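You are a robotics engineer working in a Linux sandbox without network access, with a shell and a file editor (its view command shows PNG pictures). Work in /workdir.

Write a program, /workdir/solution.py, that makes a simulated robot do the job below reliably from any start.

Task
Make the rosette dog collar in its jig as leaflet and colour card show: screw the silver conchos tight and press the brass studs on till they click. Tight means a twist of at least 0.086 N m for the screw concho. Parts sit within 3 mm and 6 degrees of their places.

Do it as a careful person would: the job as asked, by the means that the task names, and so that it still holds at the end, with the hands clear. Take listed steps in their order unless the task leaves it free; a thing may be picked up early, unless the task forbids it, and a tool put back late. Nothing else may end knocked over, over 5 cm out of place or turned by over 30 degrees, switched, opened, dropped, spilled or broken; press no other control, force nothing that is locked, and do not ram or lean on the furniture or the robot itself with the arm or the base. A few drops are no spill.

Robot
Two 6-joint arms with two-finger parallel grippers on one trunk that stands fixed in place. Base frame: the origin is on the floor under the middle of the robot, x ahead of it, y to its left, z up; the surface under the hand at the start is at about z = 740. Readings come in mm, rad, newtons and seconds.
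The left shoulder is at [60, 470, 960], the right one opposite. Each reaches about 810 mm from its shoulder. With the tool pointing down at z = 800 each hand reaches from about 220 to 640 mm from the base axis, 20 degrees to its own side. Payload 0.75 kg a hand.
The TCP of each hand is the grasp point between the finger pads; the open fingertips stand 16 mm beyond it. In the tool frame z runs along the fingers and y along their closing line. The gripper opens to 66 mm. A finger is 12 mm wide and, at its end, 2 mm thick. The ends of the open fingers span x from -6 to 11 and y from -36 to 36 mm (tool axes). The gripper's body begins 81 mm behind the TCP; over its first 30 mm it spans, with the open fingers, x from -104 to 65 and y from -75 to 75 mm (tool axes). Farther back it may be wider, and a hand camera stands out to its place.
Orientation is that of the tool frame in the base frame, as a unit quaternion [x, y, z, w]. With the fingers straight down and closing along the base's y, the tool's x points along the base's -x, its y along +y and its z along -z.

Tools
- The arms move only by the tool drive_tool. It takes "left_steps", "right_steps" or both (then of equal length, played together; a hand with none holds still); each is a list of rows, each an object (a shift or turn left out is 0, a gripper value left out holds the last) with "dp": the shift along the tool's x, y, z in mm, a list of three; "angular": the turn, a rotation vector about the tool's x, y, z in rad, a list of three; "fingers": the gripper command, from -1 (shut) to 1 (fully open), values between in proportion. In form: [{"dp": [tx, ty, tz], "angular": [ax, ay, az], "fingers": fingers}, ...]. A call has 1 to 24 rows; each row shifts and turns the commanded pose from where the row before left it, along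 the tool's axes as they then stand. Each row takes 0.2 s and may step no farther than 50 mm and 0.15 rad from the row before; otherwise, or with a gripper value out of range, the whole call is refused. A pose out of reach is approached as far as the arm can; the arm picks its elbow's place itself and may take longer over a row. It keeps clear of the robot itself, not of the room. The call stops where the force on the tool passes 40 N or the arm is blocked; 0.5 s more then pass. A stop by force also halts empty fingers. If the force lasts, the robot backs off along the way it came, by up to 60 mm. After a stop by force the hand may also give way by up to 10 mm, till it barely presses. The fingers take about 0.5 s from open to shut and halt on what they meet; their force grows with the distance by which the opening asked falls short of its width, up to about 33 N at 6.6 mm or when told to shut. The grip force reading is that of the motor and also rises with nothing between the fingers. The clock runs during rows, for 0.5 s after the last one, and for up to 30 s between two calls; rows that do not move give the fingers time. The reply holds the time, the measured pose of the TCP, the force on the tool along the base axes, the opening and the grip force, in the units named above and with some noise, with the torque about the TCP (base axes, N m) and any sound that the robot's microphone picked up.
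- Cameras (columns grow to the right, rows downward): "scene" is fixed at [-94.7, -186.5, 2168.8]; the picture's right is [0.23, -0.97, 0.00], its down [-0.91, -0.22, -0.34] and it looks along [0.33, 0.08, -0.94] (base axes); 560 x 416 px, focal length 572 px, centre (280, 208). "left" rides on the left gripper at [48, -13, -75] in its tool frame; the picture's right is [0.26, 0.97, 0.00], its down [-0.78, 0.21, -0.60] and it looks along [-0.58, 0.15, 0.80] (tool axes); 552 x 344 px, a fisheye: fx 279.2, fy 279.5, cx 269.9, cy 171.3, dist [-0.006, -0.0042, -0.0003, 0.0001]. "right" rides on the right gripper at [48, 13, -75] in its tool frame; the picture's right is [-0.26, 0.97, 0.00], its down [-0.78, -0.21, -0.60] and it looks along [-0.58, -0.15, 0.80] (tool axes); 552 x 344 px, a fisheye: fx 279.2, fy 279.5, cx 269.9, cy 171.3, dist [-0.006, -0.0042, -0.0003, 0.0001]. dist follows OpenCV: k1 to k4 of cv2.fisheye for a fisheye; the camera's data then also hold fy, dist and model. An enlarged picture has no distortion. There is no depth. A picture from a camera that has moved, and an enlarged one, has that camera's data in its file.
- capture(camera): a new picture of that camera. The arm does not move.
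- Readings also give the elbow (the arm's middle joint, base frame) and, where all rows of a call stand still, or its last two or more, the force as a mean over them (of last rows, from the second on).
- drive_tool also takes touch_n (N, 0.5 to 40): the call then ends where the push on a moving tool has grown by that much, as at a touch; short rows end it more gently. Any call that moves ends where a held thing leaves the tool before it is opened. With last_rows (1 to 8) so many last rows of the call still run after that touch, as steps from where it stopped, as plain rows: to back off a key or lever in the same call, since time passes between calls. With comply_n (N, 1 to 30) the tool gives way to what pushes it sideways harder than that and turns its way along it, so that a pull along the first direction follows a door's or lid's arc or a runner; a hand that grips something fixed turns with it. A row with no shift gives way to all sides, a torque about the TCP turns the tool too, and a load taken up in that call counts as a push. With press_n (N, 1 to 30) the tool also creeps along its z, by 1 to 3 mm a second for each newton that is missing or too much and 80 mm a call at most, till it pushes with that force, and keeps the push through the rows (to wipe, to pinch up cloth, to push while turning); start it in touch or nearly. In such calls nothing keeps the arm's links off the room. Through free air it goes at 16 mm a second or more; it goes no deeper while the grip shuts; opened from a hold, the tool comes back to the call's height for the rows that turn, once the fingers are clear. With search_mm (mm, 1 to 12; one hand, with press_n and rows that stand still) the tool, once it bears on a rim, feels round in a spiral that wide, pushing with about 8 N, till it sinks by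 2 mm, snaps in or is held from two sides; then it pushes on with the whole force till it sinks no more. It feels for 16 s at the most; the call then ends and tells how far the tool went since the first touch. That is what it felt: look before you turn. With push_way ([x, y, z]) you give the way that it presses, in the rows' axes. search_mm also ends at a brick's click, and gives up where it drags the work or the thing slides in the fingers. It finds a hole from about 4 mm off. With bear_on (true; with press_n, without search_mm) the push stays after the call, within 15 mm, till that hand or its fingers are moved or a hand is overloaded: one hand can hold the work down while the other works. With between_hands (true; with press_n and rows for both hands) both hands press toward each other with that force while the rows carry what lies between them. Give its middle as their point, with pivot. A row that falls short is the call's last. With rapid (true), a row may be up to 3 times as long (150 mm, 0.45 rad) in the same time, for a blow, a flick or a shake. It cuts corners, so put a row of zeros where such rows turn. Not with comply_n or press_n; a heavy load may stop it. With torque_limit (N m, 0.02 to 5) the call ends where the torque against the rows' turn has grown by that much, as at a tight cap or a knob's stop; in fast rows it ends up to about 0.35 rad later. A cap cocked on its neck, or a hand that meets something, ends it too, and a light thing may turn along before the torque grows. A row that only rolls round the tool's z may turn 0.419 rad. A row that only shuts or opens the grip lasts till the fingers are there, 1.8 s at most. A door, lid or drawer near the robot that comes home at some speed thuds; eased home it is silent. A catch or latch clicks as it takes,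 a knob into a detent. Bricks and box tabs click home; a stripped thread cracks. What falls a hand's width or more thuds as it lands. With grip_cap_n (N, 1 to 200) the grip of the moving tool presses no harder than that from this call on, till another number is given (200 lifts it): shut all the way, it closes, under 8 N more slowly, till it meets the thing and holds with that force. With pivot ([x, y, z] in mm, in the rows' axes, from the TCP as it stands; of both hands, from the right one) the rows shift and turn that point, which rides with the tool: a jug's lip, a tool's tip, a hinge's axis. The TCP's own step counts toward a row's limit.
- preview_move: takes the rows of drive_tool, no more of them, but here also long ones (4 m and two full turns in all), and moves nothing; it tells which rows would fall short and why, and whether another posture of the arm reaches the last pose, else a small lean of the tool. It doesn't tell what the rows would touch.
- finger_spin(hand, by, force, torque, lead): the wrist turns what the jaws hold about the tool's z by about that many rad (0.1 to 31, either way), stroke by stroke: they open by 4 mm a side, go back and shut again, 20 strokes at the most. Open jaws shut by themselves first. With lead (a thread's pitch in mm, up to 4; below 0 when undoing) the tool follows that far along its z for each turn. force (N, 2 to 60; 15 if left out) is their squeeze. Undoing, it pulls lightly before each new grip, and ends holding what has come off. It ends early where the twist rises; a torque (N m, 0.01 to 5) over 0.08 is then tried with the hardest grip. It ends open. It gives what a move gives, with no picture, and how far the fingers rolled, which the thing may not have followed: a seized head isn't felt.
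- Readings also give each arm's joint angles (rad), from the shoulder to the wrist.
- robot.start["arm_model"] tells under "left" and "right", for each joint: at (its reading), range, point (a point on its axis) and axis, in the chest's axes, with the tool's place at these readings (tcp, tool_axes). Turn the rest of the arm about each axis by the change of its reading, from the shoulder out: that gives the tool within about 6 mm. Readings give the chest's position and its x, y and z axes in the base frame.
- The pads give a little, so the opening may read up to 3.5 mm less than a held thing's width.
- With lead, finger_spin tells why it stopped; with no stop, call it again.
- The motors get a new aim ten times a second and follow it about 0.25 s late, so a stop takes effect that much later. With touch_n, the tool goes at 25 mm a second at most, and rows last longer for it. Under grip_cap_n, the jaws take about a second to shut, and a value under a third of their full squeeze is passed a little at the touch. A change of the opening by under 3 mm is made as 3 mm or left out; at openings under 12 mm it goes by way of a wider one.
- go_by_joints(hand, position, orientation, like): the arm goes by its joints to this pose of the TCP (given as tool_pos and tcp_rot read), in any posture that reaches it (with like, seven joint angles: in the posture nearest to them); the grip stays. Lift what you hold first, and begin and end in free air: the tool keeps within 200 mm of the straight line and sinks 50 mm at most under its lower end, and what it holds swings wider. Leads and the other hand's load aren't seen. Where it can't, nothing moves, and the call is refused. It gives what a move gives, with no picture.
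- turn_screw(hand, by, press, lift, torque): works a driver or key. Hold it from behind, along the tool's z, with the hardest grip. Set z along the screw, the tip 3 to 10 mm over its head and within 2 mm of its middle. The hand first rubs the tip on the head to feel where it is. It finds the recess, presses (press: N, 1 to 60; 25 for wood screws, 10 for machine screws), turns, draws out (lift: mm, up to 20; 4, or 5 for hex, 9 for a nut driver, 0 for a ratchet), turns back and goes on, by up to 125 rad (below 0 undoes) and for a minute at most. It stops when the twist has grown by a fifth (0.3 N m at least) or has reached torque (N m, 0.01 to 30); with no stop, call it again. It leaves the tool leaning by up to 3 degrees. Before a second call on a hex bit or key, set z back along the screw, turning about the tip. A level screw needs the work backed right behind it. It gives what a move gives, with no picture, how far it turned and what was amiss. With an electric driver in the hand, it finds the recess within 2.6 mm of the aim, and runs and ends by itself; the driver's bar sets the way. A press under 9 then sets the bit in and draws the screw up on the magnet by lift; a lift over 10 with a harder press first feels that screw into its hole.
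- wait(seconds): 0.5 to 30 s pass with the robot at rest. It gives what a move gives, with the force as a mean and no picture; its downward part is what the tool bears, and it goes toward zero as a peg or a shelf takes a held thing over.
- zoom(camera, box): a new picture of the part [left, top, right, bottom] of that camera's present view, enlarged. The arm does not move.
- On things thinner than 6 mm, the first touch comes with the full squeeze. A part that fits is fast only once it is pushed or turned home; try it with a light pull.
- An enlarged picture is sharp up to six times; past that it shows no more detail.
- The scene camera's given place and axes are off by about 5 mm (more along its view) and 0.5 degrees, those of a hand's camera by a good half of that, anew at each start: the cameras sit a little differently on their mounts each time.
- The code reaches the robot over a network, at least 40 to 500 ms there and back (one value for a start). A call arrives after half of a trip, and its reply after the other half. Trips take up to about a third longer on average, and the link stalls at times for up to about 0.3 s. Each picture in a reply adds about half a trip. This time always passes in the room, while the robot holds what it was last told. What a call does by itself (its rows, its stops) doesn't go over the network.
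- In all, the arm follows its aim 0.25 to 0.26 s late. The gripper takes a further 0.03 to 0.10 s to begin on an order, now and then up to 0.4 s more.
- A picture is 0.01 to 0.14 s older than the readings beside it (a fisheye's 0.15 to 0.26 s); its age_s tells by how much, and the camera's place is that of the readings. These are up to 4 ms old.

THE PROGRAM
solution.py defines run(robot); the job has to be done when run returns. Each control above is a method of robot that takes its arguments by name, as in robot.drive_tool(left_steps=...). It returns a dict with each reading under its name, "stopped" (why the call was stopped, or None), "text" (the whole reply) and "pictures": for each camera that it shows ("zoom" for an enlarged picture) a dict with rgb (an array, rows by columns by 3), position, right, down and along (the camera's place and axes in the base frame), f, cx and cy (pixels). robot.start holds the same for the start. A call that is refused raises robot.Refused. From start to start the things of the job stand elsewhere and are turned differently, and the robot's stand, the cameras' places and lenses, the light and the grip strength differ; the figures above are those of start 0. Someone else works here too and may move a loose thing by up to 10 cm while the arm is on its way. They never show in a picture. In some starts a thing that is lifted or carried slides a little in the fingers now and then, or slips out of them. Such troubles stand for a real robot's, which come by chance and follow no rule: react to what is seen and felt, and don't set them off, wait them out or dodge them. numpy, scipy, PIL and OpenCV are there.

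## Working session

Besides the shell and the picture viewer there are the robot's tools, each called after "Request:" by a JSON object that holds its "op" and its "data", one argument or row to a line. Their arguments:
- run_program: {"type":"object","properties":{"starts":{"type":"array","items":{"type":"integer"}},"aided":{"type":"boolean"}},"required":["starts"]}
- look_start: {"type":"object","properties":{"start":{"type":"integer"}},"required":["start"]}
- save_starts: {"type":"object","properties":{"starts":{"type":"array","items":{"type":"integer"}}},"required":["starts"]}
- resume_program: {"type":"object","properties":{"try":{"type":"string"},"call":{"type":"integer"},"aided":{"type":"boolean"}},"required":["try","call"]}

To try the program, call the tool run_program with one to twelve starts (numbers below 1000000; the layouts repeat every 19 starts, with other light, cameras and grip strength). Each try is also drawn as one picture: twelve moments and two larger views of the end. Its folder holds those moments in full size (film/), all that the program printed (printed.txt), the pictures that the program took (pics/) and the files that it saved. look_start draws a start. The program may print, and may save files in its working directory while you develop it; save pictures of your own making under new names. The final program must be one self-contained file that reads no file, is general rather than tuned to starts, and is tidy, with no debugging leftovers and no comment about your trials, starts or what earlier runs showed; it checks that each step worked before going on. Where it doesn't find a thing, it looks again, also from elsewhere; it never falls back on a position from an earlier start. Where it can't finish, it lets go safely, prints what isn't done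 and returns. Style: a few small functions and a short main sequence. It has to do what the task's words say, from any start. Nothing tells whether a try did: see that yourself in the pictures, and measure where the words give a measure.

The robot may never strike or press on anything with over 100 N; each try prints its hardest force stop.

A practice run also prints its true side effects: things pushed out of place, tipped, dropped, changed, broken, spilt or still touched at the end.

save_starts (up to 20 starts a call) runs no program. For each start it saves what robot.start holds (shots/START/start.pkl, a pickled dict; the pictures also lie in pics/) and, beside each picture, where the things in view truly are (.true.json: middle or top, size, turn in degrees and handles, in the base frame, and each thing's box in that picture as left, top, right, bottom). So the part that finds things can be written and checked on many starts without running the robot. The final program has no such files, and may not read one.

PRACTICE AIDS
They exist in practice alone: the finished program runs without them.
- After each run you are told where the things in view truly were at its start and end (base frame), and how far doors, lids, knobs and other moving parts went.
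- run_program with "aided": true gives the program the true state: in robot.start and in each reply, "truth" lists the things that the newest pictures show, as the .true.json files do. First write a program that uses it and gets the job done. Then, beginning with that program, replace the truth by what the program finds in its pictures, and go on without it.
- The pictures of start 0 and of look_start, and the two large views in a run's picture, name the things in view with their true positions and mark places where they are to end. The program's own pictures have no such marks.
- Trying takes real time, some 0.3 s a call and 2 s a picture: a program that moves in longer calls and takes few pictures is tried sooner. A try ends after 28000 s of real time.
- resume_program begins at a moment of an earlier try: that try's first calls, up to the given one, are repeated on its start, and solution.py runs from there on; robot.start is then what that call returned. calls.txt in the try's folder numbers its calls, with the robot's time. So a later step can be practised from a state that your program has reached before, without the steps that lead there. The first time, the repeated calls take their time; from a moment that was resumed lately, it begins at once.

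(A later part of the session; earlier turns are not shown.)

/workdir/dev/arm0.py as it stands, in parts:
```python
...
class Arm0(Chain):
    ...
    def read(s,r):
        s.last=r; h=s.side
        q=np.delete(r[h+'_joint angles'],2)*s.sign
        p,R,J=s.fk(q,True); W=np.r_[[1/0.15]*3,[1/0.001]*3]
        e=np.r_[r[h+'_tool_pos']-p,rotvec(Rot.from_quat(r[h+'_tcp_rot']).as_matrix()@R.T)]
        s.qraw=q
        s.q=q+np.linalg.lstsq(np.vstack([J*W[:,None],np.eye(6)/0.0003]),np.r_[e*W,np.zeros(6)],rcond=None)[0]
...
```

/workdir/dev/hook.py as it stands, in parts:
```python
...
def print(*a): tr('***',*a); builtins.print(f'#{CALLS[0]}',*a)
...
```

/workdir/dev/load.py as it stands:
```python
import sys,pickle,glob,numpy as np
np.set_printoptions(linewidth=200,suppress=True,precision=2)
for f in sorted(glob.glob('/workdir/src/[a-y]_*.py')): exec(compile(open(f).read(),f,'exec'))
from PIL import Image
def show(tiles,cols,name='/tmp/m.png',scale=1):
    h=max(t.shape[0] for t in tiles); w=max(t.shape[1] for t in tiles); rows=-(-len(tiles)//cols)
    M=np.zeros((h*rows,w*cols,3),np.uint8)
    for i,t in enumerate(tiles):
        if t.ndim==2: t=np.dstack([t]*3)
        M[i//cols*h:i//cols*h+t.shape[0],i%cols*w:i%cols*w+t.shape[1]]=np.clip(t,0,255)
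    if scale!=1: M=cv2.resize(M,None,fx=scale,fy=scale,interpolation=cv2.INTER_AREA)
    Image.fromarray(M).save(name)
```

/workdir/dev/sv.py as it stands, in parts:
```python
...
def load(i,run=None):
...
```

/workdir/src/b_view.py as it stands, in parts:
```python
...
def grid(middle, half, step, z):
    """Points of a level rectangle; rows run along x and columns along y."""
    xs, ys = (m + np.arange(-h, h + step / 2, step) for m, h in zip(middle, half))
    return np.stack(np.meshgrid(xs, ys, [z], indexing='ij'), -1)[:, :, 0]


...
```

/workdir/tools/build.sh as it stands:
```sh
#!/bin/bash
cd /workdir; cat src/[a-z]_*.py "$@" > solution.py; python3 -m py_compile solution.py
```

Request:
{"op": "run_program", "data": {
  "starts": [90,94,97,71,64,92,88,95]
}}

```text
start 90: the program ran to its end; ended at 801 s after 408 calls; force stops 0; side effects: none; picture: runs/055_start90/film.png
truly, at the start (base frame, mm): face strap middle [443.0, -25.0, 756.0], turned -93.0 degrees; large leather rosette middle [420.0, 322.0, 760.0], turned -92.0 degrees; large leather rosette middle [418.0, 264.0, 760.0], turned -92.0 degrees; large leather rosette middle [422.0, 380.0, 760.0], turned -92.0 degrees; small leather rosette middle [358.0, 266.0, 760.0], turned -92.0 degrees; small leather rosette middle [362.0, 381.0, 760.0], turned -92.0 degrees; small leather rosette middle [360.0, 323.0, 760.0], turned -92.0 degrees; screw concho middle [466.0, -264.0, 745.0], turned 61.0 degrees; screw concho middle [409.0, -254.0, 745.0], turned 143.0 degrees; screw concho middle [368.0, -334.0, 745.0], turned 165.0 degrees; brass stud middle [346.0, -83.0, 746.0], turned -111.0 degrees; brass stud middle [381.0, -66.0, 746.0], turned -140.0 degrees; brass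 stud middle [440.0, 191.0, 746.0], turned 177.0 degrees; brass stud middle [370.0, -17.0, 746.0], turned -160.0 degrees; brass stud middle [492.0, 34.0, 746.0], turned -85.0 degrees; brass stud middle [346.0, 113.0, 746.0], turned -36.0 degrees
truly, at the end (base frame, mm): face strap middle [536.0, 20.0, 758.0], turned -90.0 degrees; large leather rosette middle [420.0, 322.0, 760.0], turned -92.0 degrees; large leather rosette middle [418.0, 264.0, 760.0], turned -92.0 degrees; large leather rosette middle [422.0, 380.0, 760.0], turned -92.0 degrees; small leather rosette middle [358.0, 266.0, 760.0], turned -92.0 degrees; small leather rosette middle [362.0, 381.0, 760.0], turned -92.0 degrees; small leather rosette middle [360.0, 323.0, 760.0], turned -92.0 degrees; screw concho middle [466.0, -264.0, 745.0], turned 61.0 degrees; screw concho middle [409.0, -254.0, 745.0], turned 143.0 degrees; screw concho middle [368.0, -334.0, 745.0], turned 165.0 degrees; brass stud middle [537.0, -105.0, 766.0], turned -132.0 degrees; brass stud middle [537.0, -23.0, 766.0], turned -178.0 degrees; brass stud middle [536.0, 172.0, 766.0], turned -165.0 degrees; brass stud middle [536.0, 145.0, 766.0], turned -135.0 degrees; brass stud middle [536.0, 62.0, 766.0], turned -86.0 degrees; brass stud middle [537.0, -132.0, 766.0], turned -24.0 degrees
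#408 t 801 cpu 82

start 94: the program ran to its end; ended at 930 s after 426 calls; force stops 0; side effects: none; picture: runs/055_start94/film.png
truly, at the start (base frame, mm): face strap middle [404.0, 11.0, 756.0], turned -90.0 degrees; large leather rosette middle [364.0, 305.0, 760.0], turned -86.0 degrees; large leather rosette middle [369.0, 247.0, 760.0], turned -86.0 degrees; large leather rosette middle [360.0, 362.0, 760.0], turned -86.0 degrees; small leather rosette middle [309.0, 242.0, 760.0], turned -86.0 degrees; small leather rosette middle [300.0, 358.0, 760.0], turned -86.0 degrees; small leather rosette middle [305.0, 300.0, 760.0], turned -86.0 degrees; screw concho middle [381.0, -236.0, 745.0], turned -52.0 degrees; screw concho middle [336.0, -245.0, 745.0], turned -141.0 degrees; screw concho middle [493.0, -286.0, 745.0], turned -99.0 degrees; brass stud middle [288.0, 89.0, 746.0], turned -147.0 degrees; brass stud middle [346.0, -177.0, 746.0], turned -144.0 degrees; brass stud middle [360.0, 24.0, 746.0], turned -78.0 degrees; brass stud middle [306.0, -57.0, 746.0], turned -13.0 degrees; brass stud middle [320.0, 115.0, 746.0], turned -179.0 degrees; brass stud middle [296.0, -101.0, 746.0], turned 22.0 degrees
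truly, at the end (base frame, mm): face strap middle [488.0, 19.0, 758.0], turned -90.0 degrees; large leather rosette middle [364.0, 305.0, 760.0], turned -86.0 degrees; large leather rosette middle [369.0, 247.0, 760.0], turned -86.0 degrees; large leather rosette middle [360.0, 362.0, 760.0], turned -86.0 degrees; small leather rosette middle [309.0, 242.0, 760.0], turned -86.0 degrees; small leather rosette middle [300.0, 358.0, 760.0], turned -86.0 degrees; small leather rosette middle [305.0, 300.0, 760.0], turned -86.0 degrees; screw concho middle [381.0, -236.0, 745.0], turned -52.0 degrees; screw concho middle [336.0, -245.0, 745.0], turned -141.0 degrees; screw concho middle [493.0, -286.0, 745.0], turned -99.0 degrees; brass stud middle [487.0, 145.0, 766.0], turned -111.0 degrees; brass stud middle [487.0, -132.0, 766.0], turned -175.0 degrees; brass stud middle [487.0, -23.0, 766.0], turned -98.0 degrees; brass stud middle [487.0, 62.0, 766.0], turned 9.0 degrees; brass stud middle [487.0, 172.0, 766.0], turned -146.0 degrees; brass stud middle [487.0, -105.0, 766.0], turned -15.0 degrees
#376 stud on post 9: the part does not find its post
#426 t 930 cpu 86

start 97: the program ran to its end; ended at 816 s after 358 calls; force stops 0; side effects: none; picture: runs/055_start97/film.png
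truly, at the start (base frame, mm): face strap middle [507.0, 35.0, 756.0], turned -87.0 degrees; large leather rosette middle [489.0, 305.0, 760.0], turned -92.0 degrees; large leather rosette middle [488.0, 247.0, 760.0], turned -92.0 degrees; large leather rosette middle [491.0, 363.0, 760.0], turned -92.0 degrees; small leather rosette middle [428.0, 249.0, 760.0], turned -92.0 degrees; small leather rosette middle [431.0, 365.0, 760.0], turned -92.0 degrees; small leather rosette middle [429.0, 307.0, 760.0], turned -92.0 degrees; screw concho middle [412.0, -36.0, 745.0], turned -126.0 degrees; screw concho middle [428.0, -282.0, 745.0], turned 111.0 degrees; screw concho middle [596.0, -427.0, 745.0], turned 110.0 degrees; brass stud middle [430.0, 45.0, 746.0], turned 66.0 degrees; brass stud middle [610.0, 303.0, 746.0], turned -113.0 degrees; brass stud middle [451.0, 177.0, 746.0], turned 142.0 degrees; brass stud middle [529.0, -201.0, 746.0], turned 125.0 degrees; brass stud middle [606.0, -277.0, 746.0], turned 8.0 degrees; brass stud middle [494.0, -177.0, 746.0], turned 156.0 degrees
truly, at the end (base frame, mm): face strap middle [587.0, 19.0, 758.0], turned -90.0 degrees; large leather rosette middle [489.0, 305.0, 760.0], turned -92.0 degrees; large leather rosette middle [488.0, 247.0, 760.0], turned -92.0 degrees; large leather rosette middle [491.0, 363.0, 760.0], turned -92.0 degrees; small leather rosette middle [428.0, 249.0, 760.0], turned -92.0 degrees; small leather rosette middle [431.0, 365.0, 760.0], turned -92.0 degrees; small leather rosette middle [429.0, 307.0, 760.0], turned -92.0 degrees; screw concho middle [412.0, -36.0, 745.0], turned -126.0 degrees; screw concho middle [428.0, -282.0, 745.0], turned 111.0 degrees; screw concho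 middle [596.0, -427.0, 745.0], turned 110.0 degrees; brass stud middle [587.0, 172.0, 766.0], turned 91.0 degrees; brass stud middle [587.0, 145.0, 766.0], turned -118.0 degrees; brass stud middle [587.0, 63.0, 766.0], turned 93.0 degrees; brass stud middle [587.0, -105.0, 766.0], turned 107.0 degrees; brass stud middle [587.0, -132.0, 766.0], turned 10.0 degrees; brass stud middle [587.0, -22.0, 766.0], turned 122.0 degrees
#358 t 816 cpu 78

start 71: the program ran to its end; ended at 722 s after 373 calls; force stops 0; side effects: none; picture: runs/055_start71/film.png
truly, at the start (base frame, mm): face strap middle [443.0, -26.0, 756.0], turned -93.0 degrees; large leather rosette middle [420.0, 322.0, 760.0], turned -92.0 degrees; large leather rosette middle [418.0, 264.0, 760.0], turned -92.0 degrees; large leather rosette middle [422.0, 379.0, 760.0], turned -92.0 degrees; small leather rosette middle [358.0, 265.0, 760.0], turned -92.0 degrees; small leather rosette middle [362.0, 381.0, 760.0], turned -92.0 degrees; small leather rosette middle [360.0, 323.0, 760.0], turned -92.0 degrees; screw concho middle [466.0, -264.0, 745.0], turned 61.0 degrees; screw concho middle [409.0, -254.0, 745.0], turned 143.0 degrees; screw concho middle [368.0, -334.0, 745.0], turned 165.0 degrees; brass stud middle [346.0, -83.0, 746.0], turned -111.0 degrees; brass stud middle [381.0, -66.0, 746.0], turned -140.0 degrees; brass stud middle [440.0, 191.0, 746.0], turned 177.0 degrees; brass stud middle [370.0, -17.0, 746.0], turned -160.0 degrees; brass stud middle [492.0, 34.0, 746.0], turned -85.0 degrees; brass stud middle [347.0, 113.0, 746.0], turned -36.0 degrees
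truly, at the end (base frame, mm): face strap middle [537.0, 21.0, 758.0], turned -90.0 degrees; large leather rosette middle [420.0, 322.0, 760.0], turned -92.0 degrees; large leather rosette middle [418.0, 264.0, 760.0], turned -92.0 degrees; large leather rosette middle [422.0, 379.0, 760.0], turned -92.0 degrees; small leather rosette middle [358.0, 265.0, 760.0], turned -92.0 degrees; small leather rosette middle [362.0, 381.0, 760.0], turned -92.0 degrees; small leather rosette middle [360.0, 323.0, 760.0], turned -92.0 degrees; screw concho middle [466.0, -264.0, 745.0], turned 61.0 degrees; screw concho middle [409.0, -254.0, 745.0], turned 143.0 degrees; screw concho middle [368.0, -334.0, 745.0], turned 165.0 degrees; brass stud middle [537.0, -105.0, 766.0], turned -150.0 degrees; brass stud middle [537.0, -22.0, 766.0], turned 168.0 degrees; brass stud middle [537.0, 172.0, 766.0], turned -164.0 degrees; brass stud middle [537.0, 145.0, 766.0], turned -141.0 degrees; brass stud middle [537.0, 63.0, 766.0], turned -86.0 degrees; brass stud middle [537.0, -132.0, 766.0], turned -49.0 degrees
truly, parts that move: door lever turns from 0 (shut) to 40 (open) degrees: -0 at the start, -0 to -0 on the way, -0 at the end
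#373 t 722 cpu 79

start 64: the program ran to its end; ended at 880 s after 467 calls; force stops 0; side effects: none; picture: runs/055_start64/film.png
truly, at the start (base frame, mm): face strap middle [414.0, -47.0, 756.0], turned -86.0 degrees; large leather rosette middle [425.0, 280.0, 760.0], turned -85.0 degrees; large leather rosette middle [430.0, 223.0, 760.0], turned -85.0 degrees; large leather rosette middle [419.0, 338.0, 760.0], turned -85.0 degrees; small leather rosette middle [370.0, 217.0, 760.0], turned -85.0 degrees; small leather rosette middle [359.0, 332.0, 760.0], turned -85.0 degrees; small leather rosette middle [365.0, 275.0, 760.0], turned -85.0 degrees; screw concho middle [444.0, -322.0, 745.0], turned -50.0 degrees; screw concho middle [438.0, -248.0, 745.0], turned -106.0 degrees; screw concho middle [397.0, -359.0, 745.0], turned 135.0 degrees; brass stud middle [336.0, 70.0, 746.0], turned 152.0 degrees; brass stud middle [351.0, -72.0, 746.0], turned -61.0 degrees; brass stud middle [564.0, 294.0, 746.0], turned -83.0 degrees; brass stud middle [396.0, -252.0, 746.0], turned -108.0 degrees; brass stud middle [390.0, -296.0, 746.0], turned -103.0 degrees; brass stud middle [470.0, 62.0, 746.0], turned -65.0 degrees
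truly, at the end (base frame, mm): face strap middle [537.0, -31.0, 758.0], turned -90.0 degrees; large leather rosette middle [425.0, 280.0, 760.0], turned -85.0 degrees; large leather rosette middle [430.0, 223.0, 760.0], turned -85.0 degrees; large leather rosette middle [419.0, 338.0, 760.0], turned -85.0 degrees; small leather rosette middle [370.0, 217.0, 760.0], turned -85.0 degrees; small leather rosette middle [359.0, 332.0, 760.0], turned -85.0 degrees; small leather rosette middle [365.0, 275.0, 760.0], turned -85.0 degrees; screw concho middle [444.0, -322.0, 745.0], turned -50.0 degrees; screw concho middle [438.0, -248.0, 745.0], turned -106.0 degrees; screw concho middle [397.0, -359.0, 745.0], turned 135.0 degrees; brass stud middle [537.0, 12.0, 766.0], turned -135.0 degrees; brass stud middle [537.0, 95.0, 766.0], turned -35.0 degrees; brass stud middle [537.0, -182.0, 766.0], turned -152.0 degrees; brass stud middle [537.0, -73.0, 766.0], turned -152.0 degrees; brass stud middle [537.0, -155.0, 766.0], turned -114.0 degrees; brass stud middle [537.0, 122.0, 766.0], turned -57.0 degrees
truly, parts that move: door lever turns from 0 (shut) to 40 (open) degrees: -0 at the start, -0 to -0 on the way, -0 at the end
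#467 t 880 cpu 86

start 92: the program ran to its end; ended at 733 s after 381 calls; force stops 0; side effects: none; picture: runs/055_start92/film.png
truly, at the start (base frame, mm): face strap middle [405.0, 26.0, 756.0], turned -94.0 degrees; large leather rosette middle [396.0, 356.0, 760.0], turned -90.0 degrees; large leather rosette middle [396.0, 298.0, 760.0], turned -90.0 degrees; large leather rosette middle [397.0, 414.0, 760.0], turned -90.0 degrees; small leather rosette middle [336.0, 298.0, 760.0], turned -90.0 degrees; small leather rosette middle [337.0, 414.0, 760.0], turned -90.0 degrees; small leather rosette middle [336.0, 356.0, 760.0], turned -90.0 degrees; screw concho middle [459.0, -328.0, 745.0], turned -21.0 degrees; screw concho middle [454.0, -276.0, 745.0], turned 6.0 degrees; screw concho middle [325.0, 34.0, 745.0], turned 124.0 degrees; brass stud middle [295.0, 196.0, 746.0], turned -29.0 degrees; brass stud middle [340.0, 172.0, 746.0], turned 98.0 degrees; brass stud middle [429.0, -208.0, 746.0], turned 67.0 degrees; brass stud middle [355.0, -212.0, 746.0], turned 70.0 degrees; brass stud middle [341.0, -132.0, 746.0], turned -5.0 degrees; brass stud middle [302.0, -128.0, 746.0], turned 137.0 degrees
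truly, at the end (base frame, mm): face strap middle [487.0, 21.0, 758.0], turned -90.0 degrees; large leather rosette middle [396.0, 356.0, 760.0], turned -90.0 degrees; large leather rosette middle [396.0, 298.0, 760.0], turned -90.0 degrees; large leather rosette middle [397.0, 414.0, 760.0], turned -90.0 degrees; small leather rosette middle [336.0, 298.0, 760.0], turned -90.0 degrees; small leather rosette middle [337.0, 414.0, 760.0], turned -90.0 degrees; small leather rosette middle [336.0, 356.0, 760.0], turned -90.0 degrees; screw concho middle [459.0, -328.0, 745.0], turned -21.0 degrees; screw concho middle [454.0, -276.0, 745.0], turned 6.0 degrees; screw concho middle [325.0, 34.0, 745.0], turned 124.0 degrees; brass stud middle [487.0, 145.0, 766.0], turned -53.0 degrees; brass stud middle [487.0, 172.0, 766.0], turned 96.0 degrees; brass stud middle [487.0, -132.0, 766.0], turned 53.0 degrees; brass stud middle [487.0, -22.0, 766.0], turned 43.0 degrees; brass stud middle [487.0, -105.0, 766.0], turned -56.0 degrees; brass stud middle [487.0, 63.0, 766.0], turned 153.0 degrees
#381 t 733 cpu 83

start 88: the program ran to its end; ended at 1140 s after 466 calls; force stops 0; side effects: none; picture: runs/055_start88/film.png
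truly, at the start (base frame, mm): face strap middle [488.0, 78.0, 756.0], turned -102.0 degrees; large leather rosette middle [504.0, 348.0, 760.0], turned -89.0 degrees; large leather rosette middle [506.0, 290.0, 760.0], turned -89.0 degrees; large leather rosette middle [503.0, 406.0, 760.0], turned -89.0 degrees; small leather rosette middle [446.0, 289.0, 760.0], turned -89.0 degrees; small leather rosette middle [443.0, 405.0, 760.0], turned -89.0 degrees; small leather rosette middle [444.0, 347.0, 760.0], turned -89.0 degrees; screw concho middle [415.0, 51.0, 745.0], turned -8.0 degrees; screw concho middle [393.0, -223.0, 745.0], turned -141.0 degrees; screw concho middle [490.0, -123.0, 745.0], turned -128.0 degrees; brass stud middle [376.0, 329.0, 746.0], turned 41.0 degrees; brass stud middle [407.0, 211.0, 746.0], turned 66.0 degrees; brass stud middle [398.0, -139.0, 746.0], turned 38.0 degrees; brass stud middle [468.0, -195.0, 746.0], turned -171.0 degrees; brass stud middle [623.0, -310.0, 746.0], turned 82.0 degrees; brass stud middle [507.0, -181.0, 746.0], turned 159.0 degrees
truly, at the end (base frame, mm): face strap middle [586.0, 71.0, 758.0], turned -90.0 degrees; large leather rosette middle [504.0, 348.0, 760.0], turned -89.0 degrees; large leather rosette middle [506.0, 290.0, 760.0], turned -89.0 degrees; large leather rosette middle [503.0, 406.0, 760.0], turned -89.0 degrees; small leather rosette middle [446.0, 289.0, 760.0], turned -89.0 degrees; small leather rosette middle [443.0, 405.0, 760.0], turned -89.0 degrees; small leather rosette middle [444.0, 347.0, 760.0], turned -89.0 degrees; screw concho middle [415.0, 51.0, 745.0], turned -8.0 degrees; screw concho middle [393.0, -223.0, 745.0], turned -141.0 degrees; screw concho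 middle [490.0, -123.0, 745.0], turned -128.0 degrees; brass stud middle [587.0, 222.0, 766.0], turned 76.0 degrees; brass stud middle [587.0, 195.0, 766.0], turned 48.0 degrees; brass stud middle [587.0, 113.0, 766.0], turned 57.0 degrees; brass stud middle [587.0, 28.0, 766.0], turned -127.0 degrees; brass stud middle [587.0, -55.0, 766.0], turned 79.0 degrees; brass stud middle [587.0, -82.0, 766.0], turned 124.0 degrees
truly, parts that move: door lever turns from 0 (shut) to 40 (open) degrees: -0 at the start, -0 to -0 on the way, -0 at the end
#77 face strap: stopped in row 4 (left hand): the held thing left the tool; the commanded pose is now the measured one
#466 t 1140 cpu 89

start 95: the program ran to its end; ended at 909 s after 429 calls; force stops 0; side effects: none; picture: runs/055_start95/film.png
truly, at the start (base frame, mm): face strap middle [429.0, -84.0, 756.0], turned -83.0 degrees; large leather rosette middle [447.0, 282.0, 760.0], turned -101.0 degrees; large leather rosette middle [436.0, 225.0, 760.0], turned -101.0 degrees; large leather rosette middle [458.0, 339.0, 760.0], turned -101.0 degrees; small leather rosette middle [377.0, 237.0, 760.0], turned -101.0 degrees; small leather rosette middle [399.0, 350.0, 760.0], turned -101.0 degrees; small leather rosette middle [388.0, 293.0, 760.0], turned -101.0 degrees; screw concho middle [481.0, -343.0, 745.0], turned 40.0 degrees; screw concho middle [416.0, -291.0, 745.0], turned 136.0 degrees; screw concho middle [365.0, -263.0, 745.0], turned -39.0 degrees; brass stud middle [386.0, 126.0, 746.0], turned -35.0 degrees; brass stud middle [319.0, 48.0, 746.0], turned 32.0 degrees; brass stud middle [347.0, -219.0, 746.0], turned -170.0 degrees; brass stud middle [494.0, -410.0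, 746.0], turned -100.0 degrees; brass stud middle [372.0, -59.0, 746.0], turned -155.0 degrees; brass stud middle [355.0, -416.0, 746.0], turned 139.0 degrees
truly, at the end (base frame, mm): face strap middle [537.0, -30.0, 758.0], turned -90.0 degrees; large leather rosette middle [447.0, 282.0, 760.0], turned -101.0 degrees; large leather rosette middle [436.0, 225.0, 760.0], turned -101.0 degrees; large leather rosette middle [458.0, 339.0, 760.0], turned -101.0 degrees; small leather rosette middle [377.0, 237.0, 760.0], turned -101.0 degrees; small leather rosette middle [399.0, 350.0, 760.0], turned -101.0 degrees; small leather rosette middle [388.0, 293.0, 760.0], turned -101.0 degrees; screw concho middle [481.0, -343.0, 745.0], turned 40.0 degrees; screw concho middle [416.0, -291.0, 745.0], turned 136.0 degrees; screw concho middle [365.0, -263.0, 745.0], turned -39.0 degrees; brass stud middle [537.0, 123.0, 766.0], turned 12.0 degrees; brass stud middle [537.0, 13.0, 766.0], turned 98.0 degrees; brass stud middle [537.0, -72.0, 766.0], turned 147.0 degrees; brass stud middle [537.0, -154.0, 766.0], turned -51.0 degrees; brass stud middle [537.0, 96.0, 766.0], turned -134.0 degrees; brass stud middle [537.0, -181.0, 766.0], turned 117.0 degrees
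#429 t 909 cpu 81
```

```bash
cd /workdir && cp -r src bak/src_055; for s in 90 94 97 71 64 92 88 95; do echo -n "$s: "; grep -h PRESS runs/055_start$s/trace.txt | awk '{printf "%s%s:%s ", $3,$4,($5=="True"?"ok":"X"$6$7)}'; echo; done; sed -n 1,14p runs/055_start88/trace.txt | cut -c1-140; grep -n -B22 -A3 "does not find" runs/055_start94/trace.txt | cut -c1-130
```

```text
90: l-90:ok l-87:ok l-12:ok r69:ok r85:X[3.38 r84:ok r88:X[3.78 r88:X[5.31 r87:ok 
94: l39:ok l32:ok l9:ok r9:ok r-18:ok r-20:ok 
97: l15:ok l-66:ok l-18:ok r51:ok r57:ok r6:ok 
71: l24:ok l-87:ok l-12:ok r69:ok r84:ok r87:ok 
64: l-87:ok l-84:X[-4.04-0.97 l-84:ok l-69:ok r6:ok r90:X[3.51 r90:ok r93:X[2.44 r93:ok 
92: l36:ok l27:ok l6:ok r9:X[-2.35-1.84 r9:ok r-21:X[5.26 r-21:ok r99:ok 
88: l21:ok l16:X[3.15 l15:ok l-12:ok l-27:ok r60:ok r66:ok 
95: l12:ok l-78:ok l-67:ok r-0:X[-1.89-1.03 r0:ok r-27:ok r92:ok 
#0 ===== survey of the bench t 0 cpu 0
#58 ===== face strap t 204 cpu 36
#63 long jig [591.23  61.46 753.86] d [ 7.76 -3.62 -2.14] [-0.48 -0.    0.37] c 0.69
#63 long jig [591.19  61.43 753.86] d [-0.04 -0.02 -0.  ] [-0.4  -0.   -0.05] c 0.75
#67 long strap [488.29  73.94 752.81] d [-0.22 -0.48  8.81] [-2.16  0.48  0.69] c 0.64
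#69 long strap [489.36  73.89 754.92] d [ 1.08 -0.04  2.11] [ 2.69 -0.56 -0.06] c 0.87
#72 settle left 2 calls [-0.59 -0.4  -1.85] 0.4 deg q2 1.22
#73 lower by 1.2 in 1 [0.15 0.22 0.6 ]
#75 !! stopped in row 4 (left hand): the held thing left the tool; the commanded pose is now the measured one []
#77 *** face strap: stopped in row 4 (left hand): the held thing left the tool; the commanded pose is now the measured one
#97 long jig [591.27  61.61 753.58] d [ 7.8  -3.46 -2.42] [-0.24  0.    0.31] c 0.67
#97 long jig [591.26  61.53 753.87] d [-0.01 -0.08  0.28] [-0.47 -0.   -0.02] c 0.73
#101 long strap [490.08  73.79 754.11] d [ 3.11 -0.55 -3.89] [ 0.49 -0.12  1.16] c 0.89
#103 long strap [490.86  73.49 754.98] d [ 0.78 -0.3   0.87] [-0.11  0.03  0.07] c 0.90
129-#327 bear 14 [ 478.89 -104.21  774.42] [2.6, 2.4, 17.9]
130-#328 !!  ['heard: snap']
131-#328 bear 18 [ 479.13 -104.43  773.55] [6.3, 9.4, 24.6]
132-#329 PRESS r -18 True [ 0.11 -0.44 -2.3 ]
133-#329 ===== stud on post 9 t 746 cpu 77
134-#333 sight stud fish [ 334.56 -181.15  739.95] d [-0.11  0.11 -0.05] yaw 0.0 c 0.88
135-#336 level 8 right h 102 l 35 [ 2.55 -0.02  1.8 ]
136-#336 post [ 475.98 -132.24  766.2 ] d [-0.37  1.25  0.  ] c 0.86
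137-#338 sight stud fish [ 334.41 -181.3   739.88] d [-0.15 -0.14 -0.12] yaw 0.0 c 0.88
138-#341 sight stud zoom [ 335.49 -180.94  742.98] d [1.09 0.36 3.1 ] yaw 0.0 c 0.95
139-#343 settle right 2 calls [-1.08  0.42 -0.2 ] 0.3 deg q2 1.85
140-#344 lower by 2.8 in 1 [1.04 0.66 0.34]
141-#350 sight stud zoom [ 474.95 -133.94  774.62] d [-1.07 -1.81  1.32] yaw 0.0 c 0.64
142-#351 settle right 1 calls [ 0.45 -0.    0.42] 0.3 deg q2 1.40
143-#356 lower by 8.9 in 5 [0.82 0.91 5.54]
144-#357 RUB 1.2 [ 0.46  0.45 -0.56]
145-#360 lower by 5.4 in 3 [1.19 0.8  5.35]
146-#361 RUB 2.2 [ 1.46  0.85 -0.82]
147-#364 lower by 5.2 in 3 [1.27 1.06 5.28]
148-#364 thread end [ 1.27  1.06 -0.72]
149-#366 LAY DOWN stud [323.8 -30.  740. ]
150-#374 lower by 10.5 in 5 [1.76 1.23 7.65]
151:#376 *** stud on post 9: the part does not find its post
152-#381 sight stud fish [324.07 -28.76 740.1 ] d [0.26 0.35 0.1 ] yaw 0.0 c 0.92
153-#384 level 8 right h 102 l 35 [ 2.5  -0.01  2.1 ]
154-#384 post [ 476.12 -133.09  766.5 ] d [-0.19  0.39  0.  ] c 0.87
```

```bash
cd /workdir && tools/build.sh && awk 'length>120{print FILENAME":"FNR": "length}' src/*.py; python3 tools/lint.py | grep -v "unused local"
```

```text
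src/b_view.py:145: 124
src/b_view.py:150: 121
src/b_view.py:269: 126
src/c_arm.py:129: 123
src/d_plan.py:89: 123
src/e_survey.py:78: 126
src/h_carry.py:14: 122
src/h_carry.py:86: 122
src/h_carry.py:138: 127
src/h_carry.py:150: 121
src/h_carry.py:203: 121
src/i_fit.py:114: 125
src/z_main.py:3: 123
unused globals {'fit_concho', 'fit_rosette', 'fit_stud'}
lines 1618 long 3
```

Request:
{"op": "save_starts", "data": {
  "starts": [1000,1001,1002,1003,1004,1005,1006,1007,1008,1009,1010,1011,1012,1013,1014,1015,1016,1017,1018]
}}

```text
shots/1000: start.pkl, pics/000_scene.true.json, pics/000_right.true.json, pics/000_left.true.json
shots/1001: start.pkl, pics/000_scene.true.json, pics/000_right.true.json, pics/000_left.true.json
shots/1002: start.pkl, pics/000_scene.true.json, pics/000_right.true.json, pics/000_left.true.json
shots/1003: start.pkl, pics/000_scene.true.json, pics/000_right.true.json, pics/000_left.true.json
shots/1004: start.pkl, pics/000_scene.true.json, pics/000_right.true.json, pics/000_left.true.json
shots/1005: start.pkl, pics/000_scene.true.json, pics/000_right.true.json, pics/000_left.true.json
shots/1006: start.pkl, pics/000_scene.true.json, pics/000_right.true.json, pics/000_left.true.json
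shots/1007: start.pkl, pics/000_scene.true.json, pics/000_right.true.json, pics/000_left.true.json
shots/1008: start.pkl, pics/000_scene.true.json, pics/000_right.true.json, pics/000_left.true.json
shots/1009: start.pkl, pics/000_scene.true.json, pics/000_right.true.json, pics/000_left.true.json
shots/1010: start.pkl, pics/000_scene.true.json, pics/000_right.true.json, pics/000_left.true.json
shots/1011: start.pkl, pics/000_scene.true.json, pics/000_right.true.json, pics/000_left.true.json
shots/1012: start.pkl, pics/000_scene.true.json, pics/000_right.true.json, pics/000_left.true.json
shots/1013: start.pkl, pics/000_scene.true.json, pics/000_right.true.json, pics/000_left.true.json
shots/1014: start.pkl, pics/000_scene.true.json, pics/000_right.true.json, pics/000_left.true.json
shots/1015: start.pkl, pics/000_scene.true.json, pics/000_right.true.json, pics/000_left.true.json
shots/1016: start.pkl, pics/000_scene.true.json, pics/000_right.true.json, pics/000_left.true.json
shots/1017: start.pkl, pics/000_scene.true.json, pics/000_right.true.json, pics/000_left.true.json
shots/1018: start.pkl, pics/000_scene.true.json, pics/000_right.true.json, pics/000_left.true.json
```

```bash
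cd /workdir && cat > dev/t65.py <<'EOF'
exec(open('/workdir/dev/load.py').read())
import json
tiles=[]
for s in range(1000,1019):
    st=pickle.load(open(f'shots/{s}/start.pkl','rb')); T=json.load(open(f'shots/{s}/pics/000_scene.true.json'))
    T=T if isinstance(T,list) else T.get('things',T)
    c=[t for t in T if 'card' in t['name']]
    if s==1000: print([t['name'] for t in T], c)
    if not c: continue
    l,t,r,b=c[0]['box']; u,v=int((l+r)/2),int((t+b)/2); im=np.pad(st['pictures']['scene']['rgb'],((50,50),(50,50),(0,0)))[v+18:v+82,u+4:u+96]
    tiles.append(cv2.resize(im,None,fx=3.2,fy=3.2,interpolation=cv2.INTER_CUBIC))
show(tiles,5)
EOF
python3 dev/t65.py | cut -c1-900
```

```text
['face strap', 'large leather rosette', 'large leather rosette', 'large leather rosette', 'small leather rosette', 'small leather rosette', 'small leather rosette', 'screw concho', 'screw concho', 'screw concho', 'brass stud', 'brass stud', 'brass stud', 'brass stud', 'brass stud', 'brass stud'] []Traceback (most recent call last):
  File "/workdir/dev/t65.py", line 12, in <module>
    show(tiles,5)
    ~~~~^^^^^^^^^
  File "<string>", line 6, in show
ValueError: max() iterable argument is empty
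```

View /tmp/m.png

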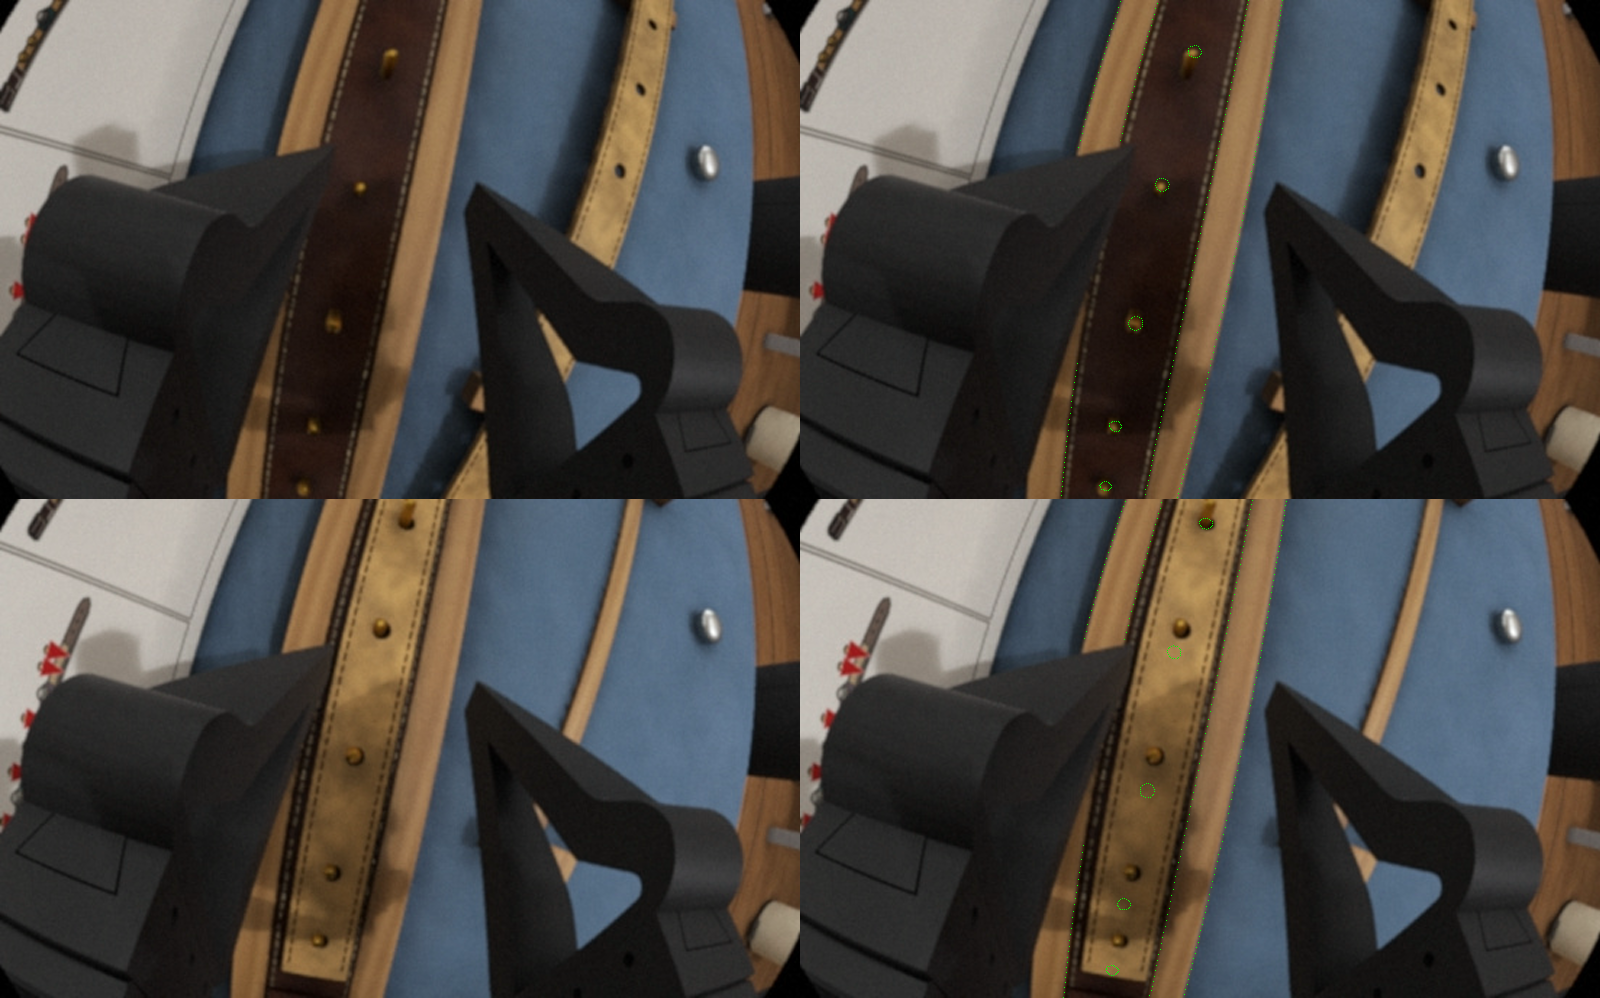

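```bash
cd /workdir && cat > dev/t65.py <<'EOF'
exec(open('/workdir/dev/load.py').read())
import json
tiles=[]
for s in range(1000,1019):
    st=pickle.load(open(f'shots/{s}/start.pkl','rb')); T=json.load(open(f'shots/{s}/pics/000_scene.true.json'))
    T=T if isinstance(T,list) else T.get('things',T)
    c=[t for t in T if 'strap' in t['name']][0]['centre']; p=st['pictures']['scene']
    P=grid((c[0]+230,0),(120,620),2.4,800)[::-1,::-1]-p['position']
    u=p['cx']+p['f']*(P@p['right'])/(P@p['along']); v=p['cy']+p['f']*(P@p['down'])/(P@p['along'])
    tiles.append(cv2.remap(p['rgb'],u.astype('f4'),v.astype('f4'),cv2.INTER_CUBIC))
show(tiles,3)
EOF
python3 dev/t65.py | cut -c1-900
```

```text
(no output)
```

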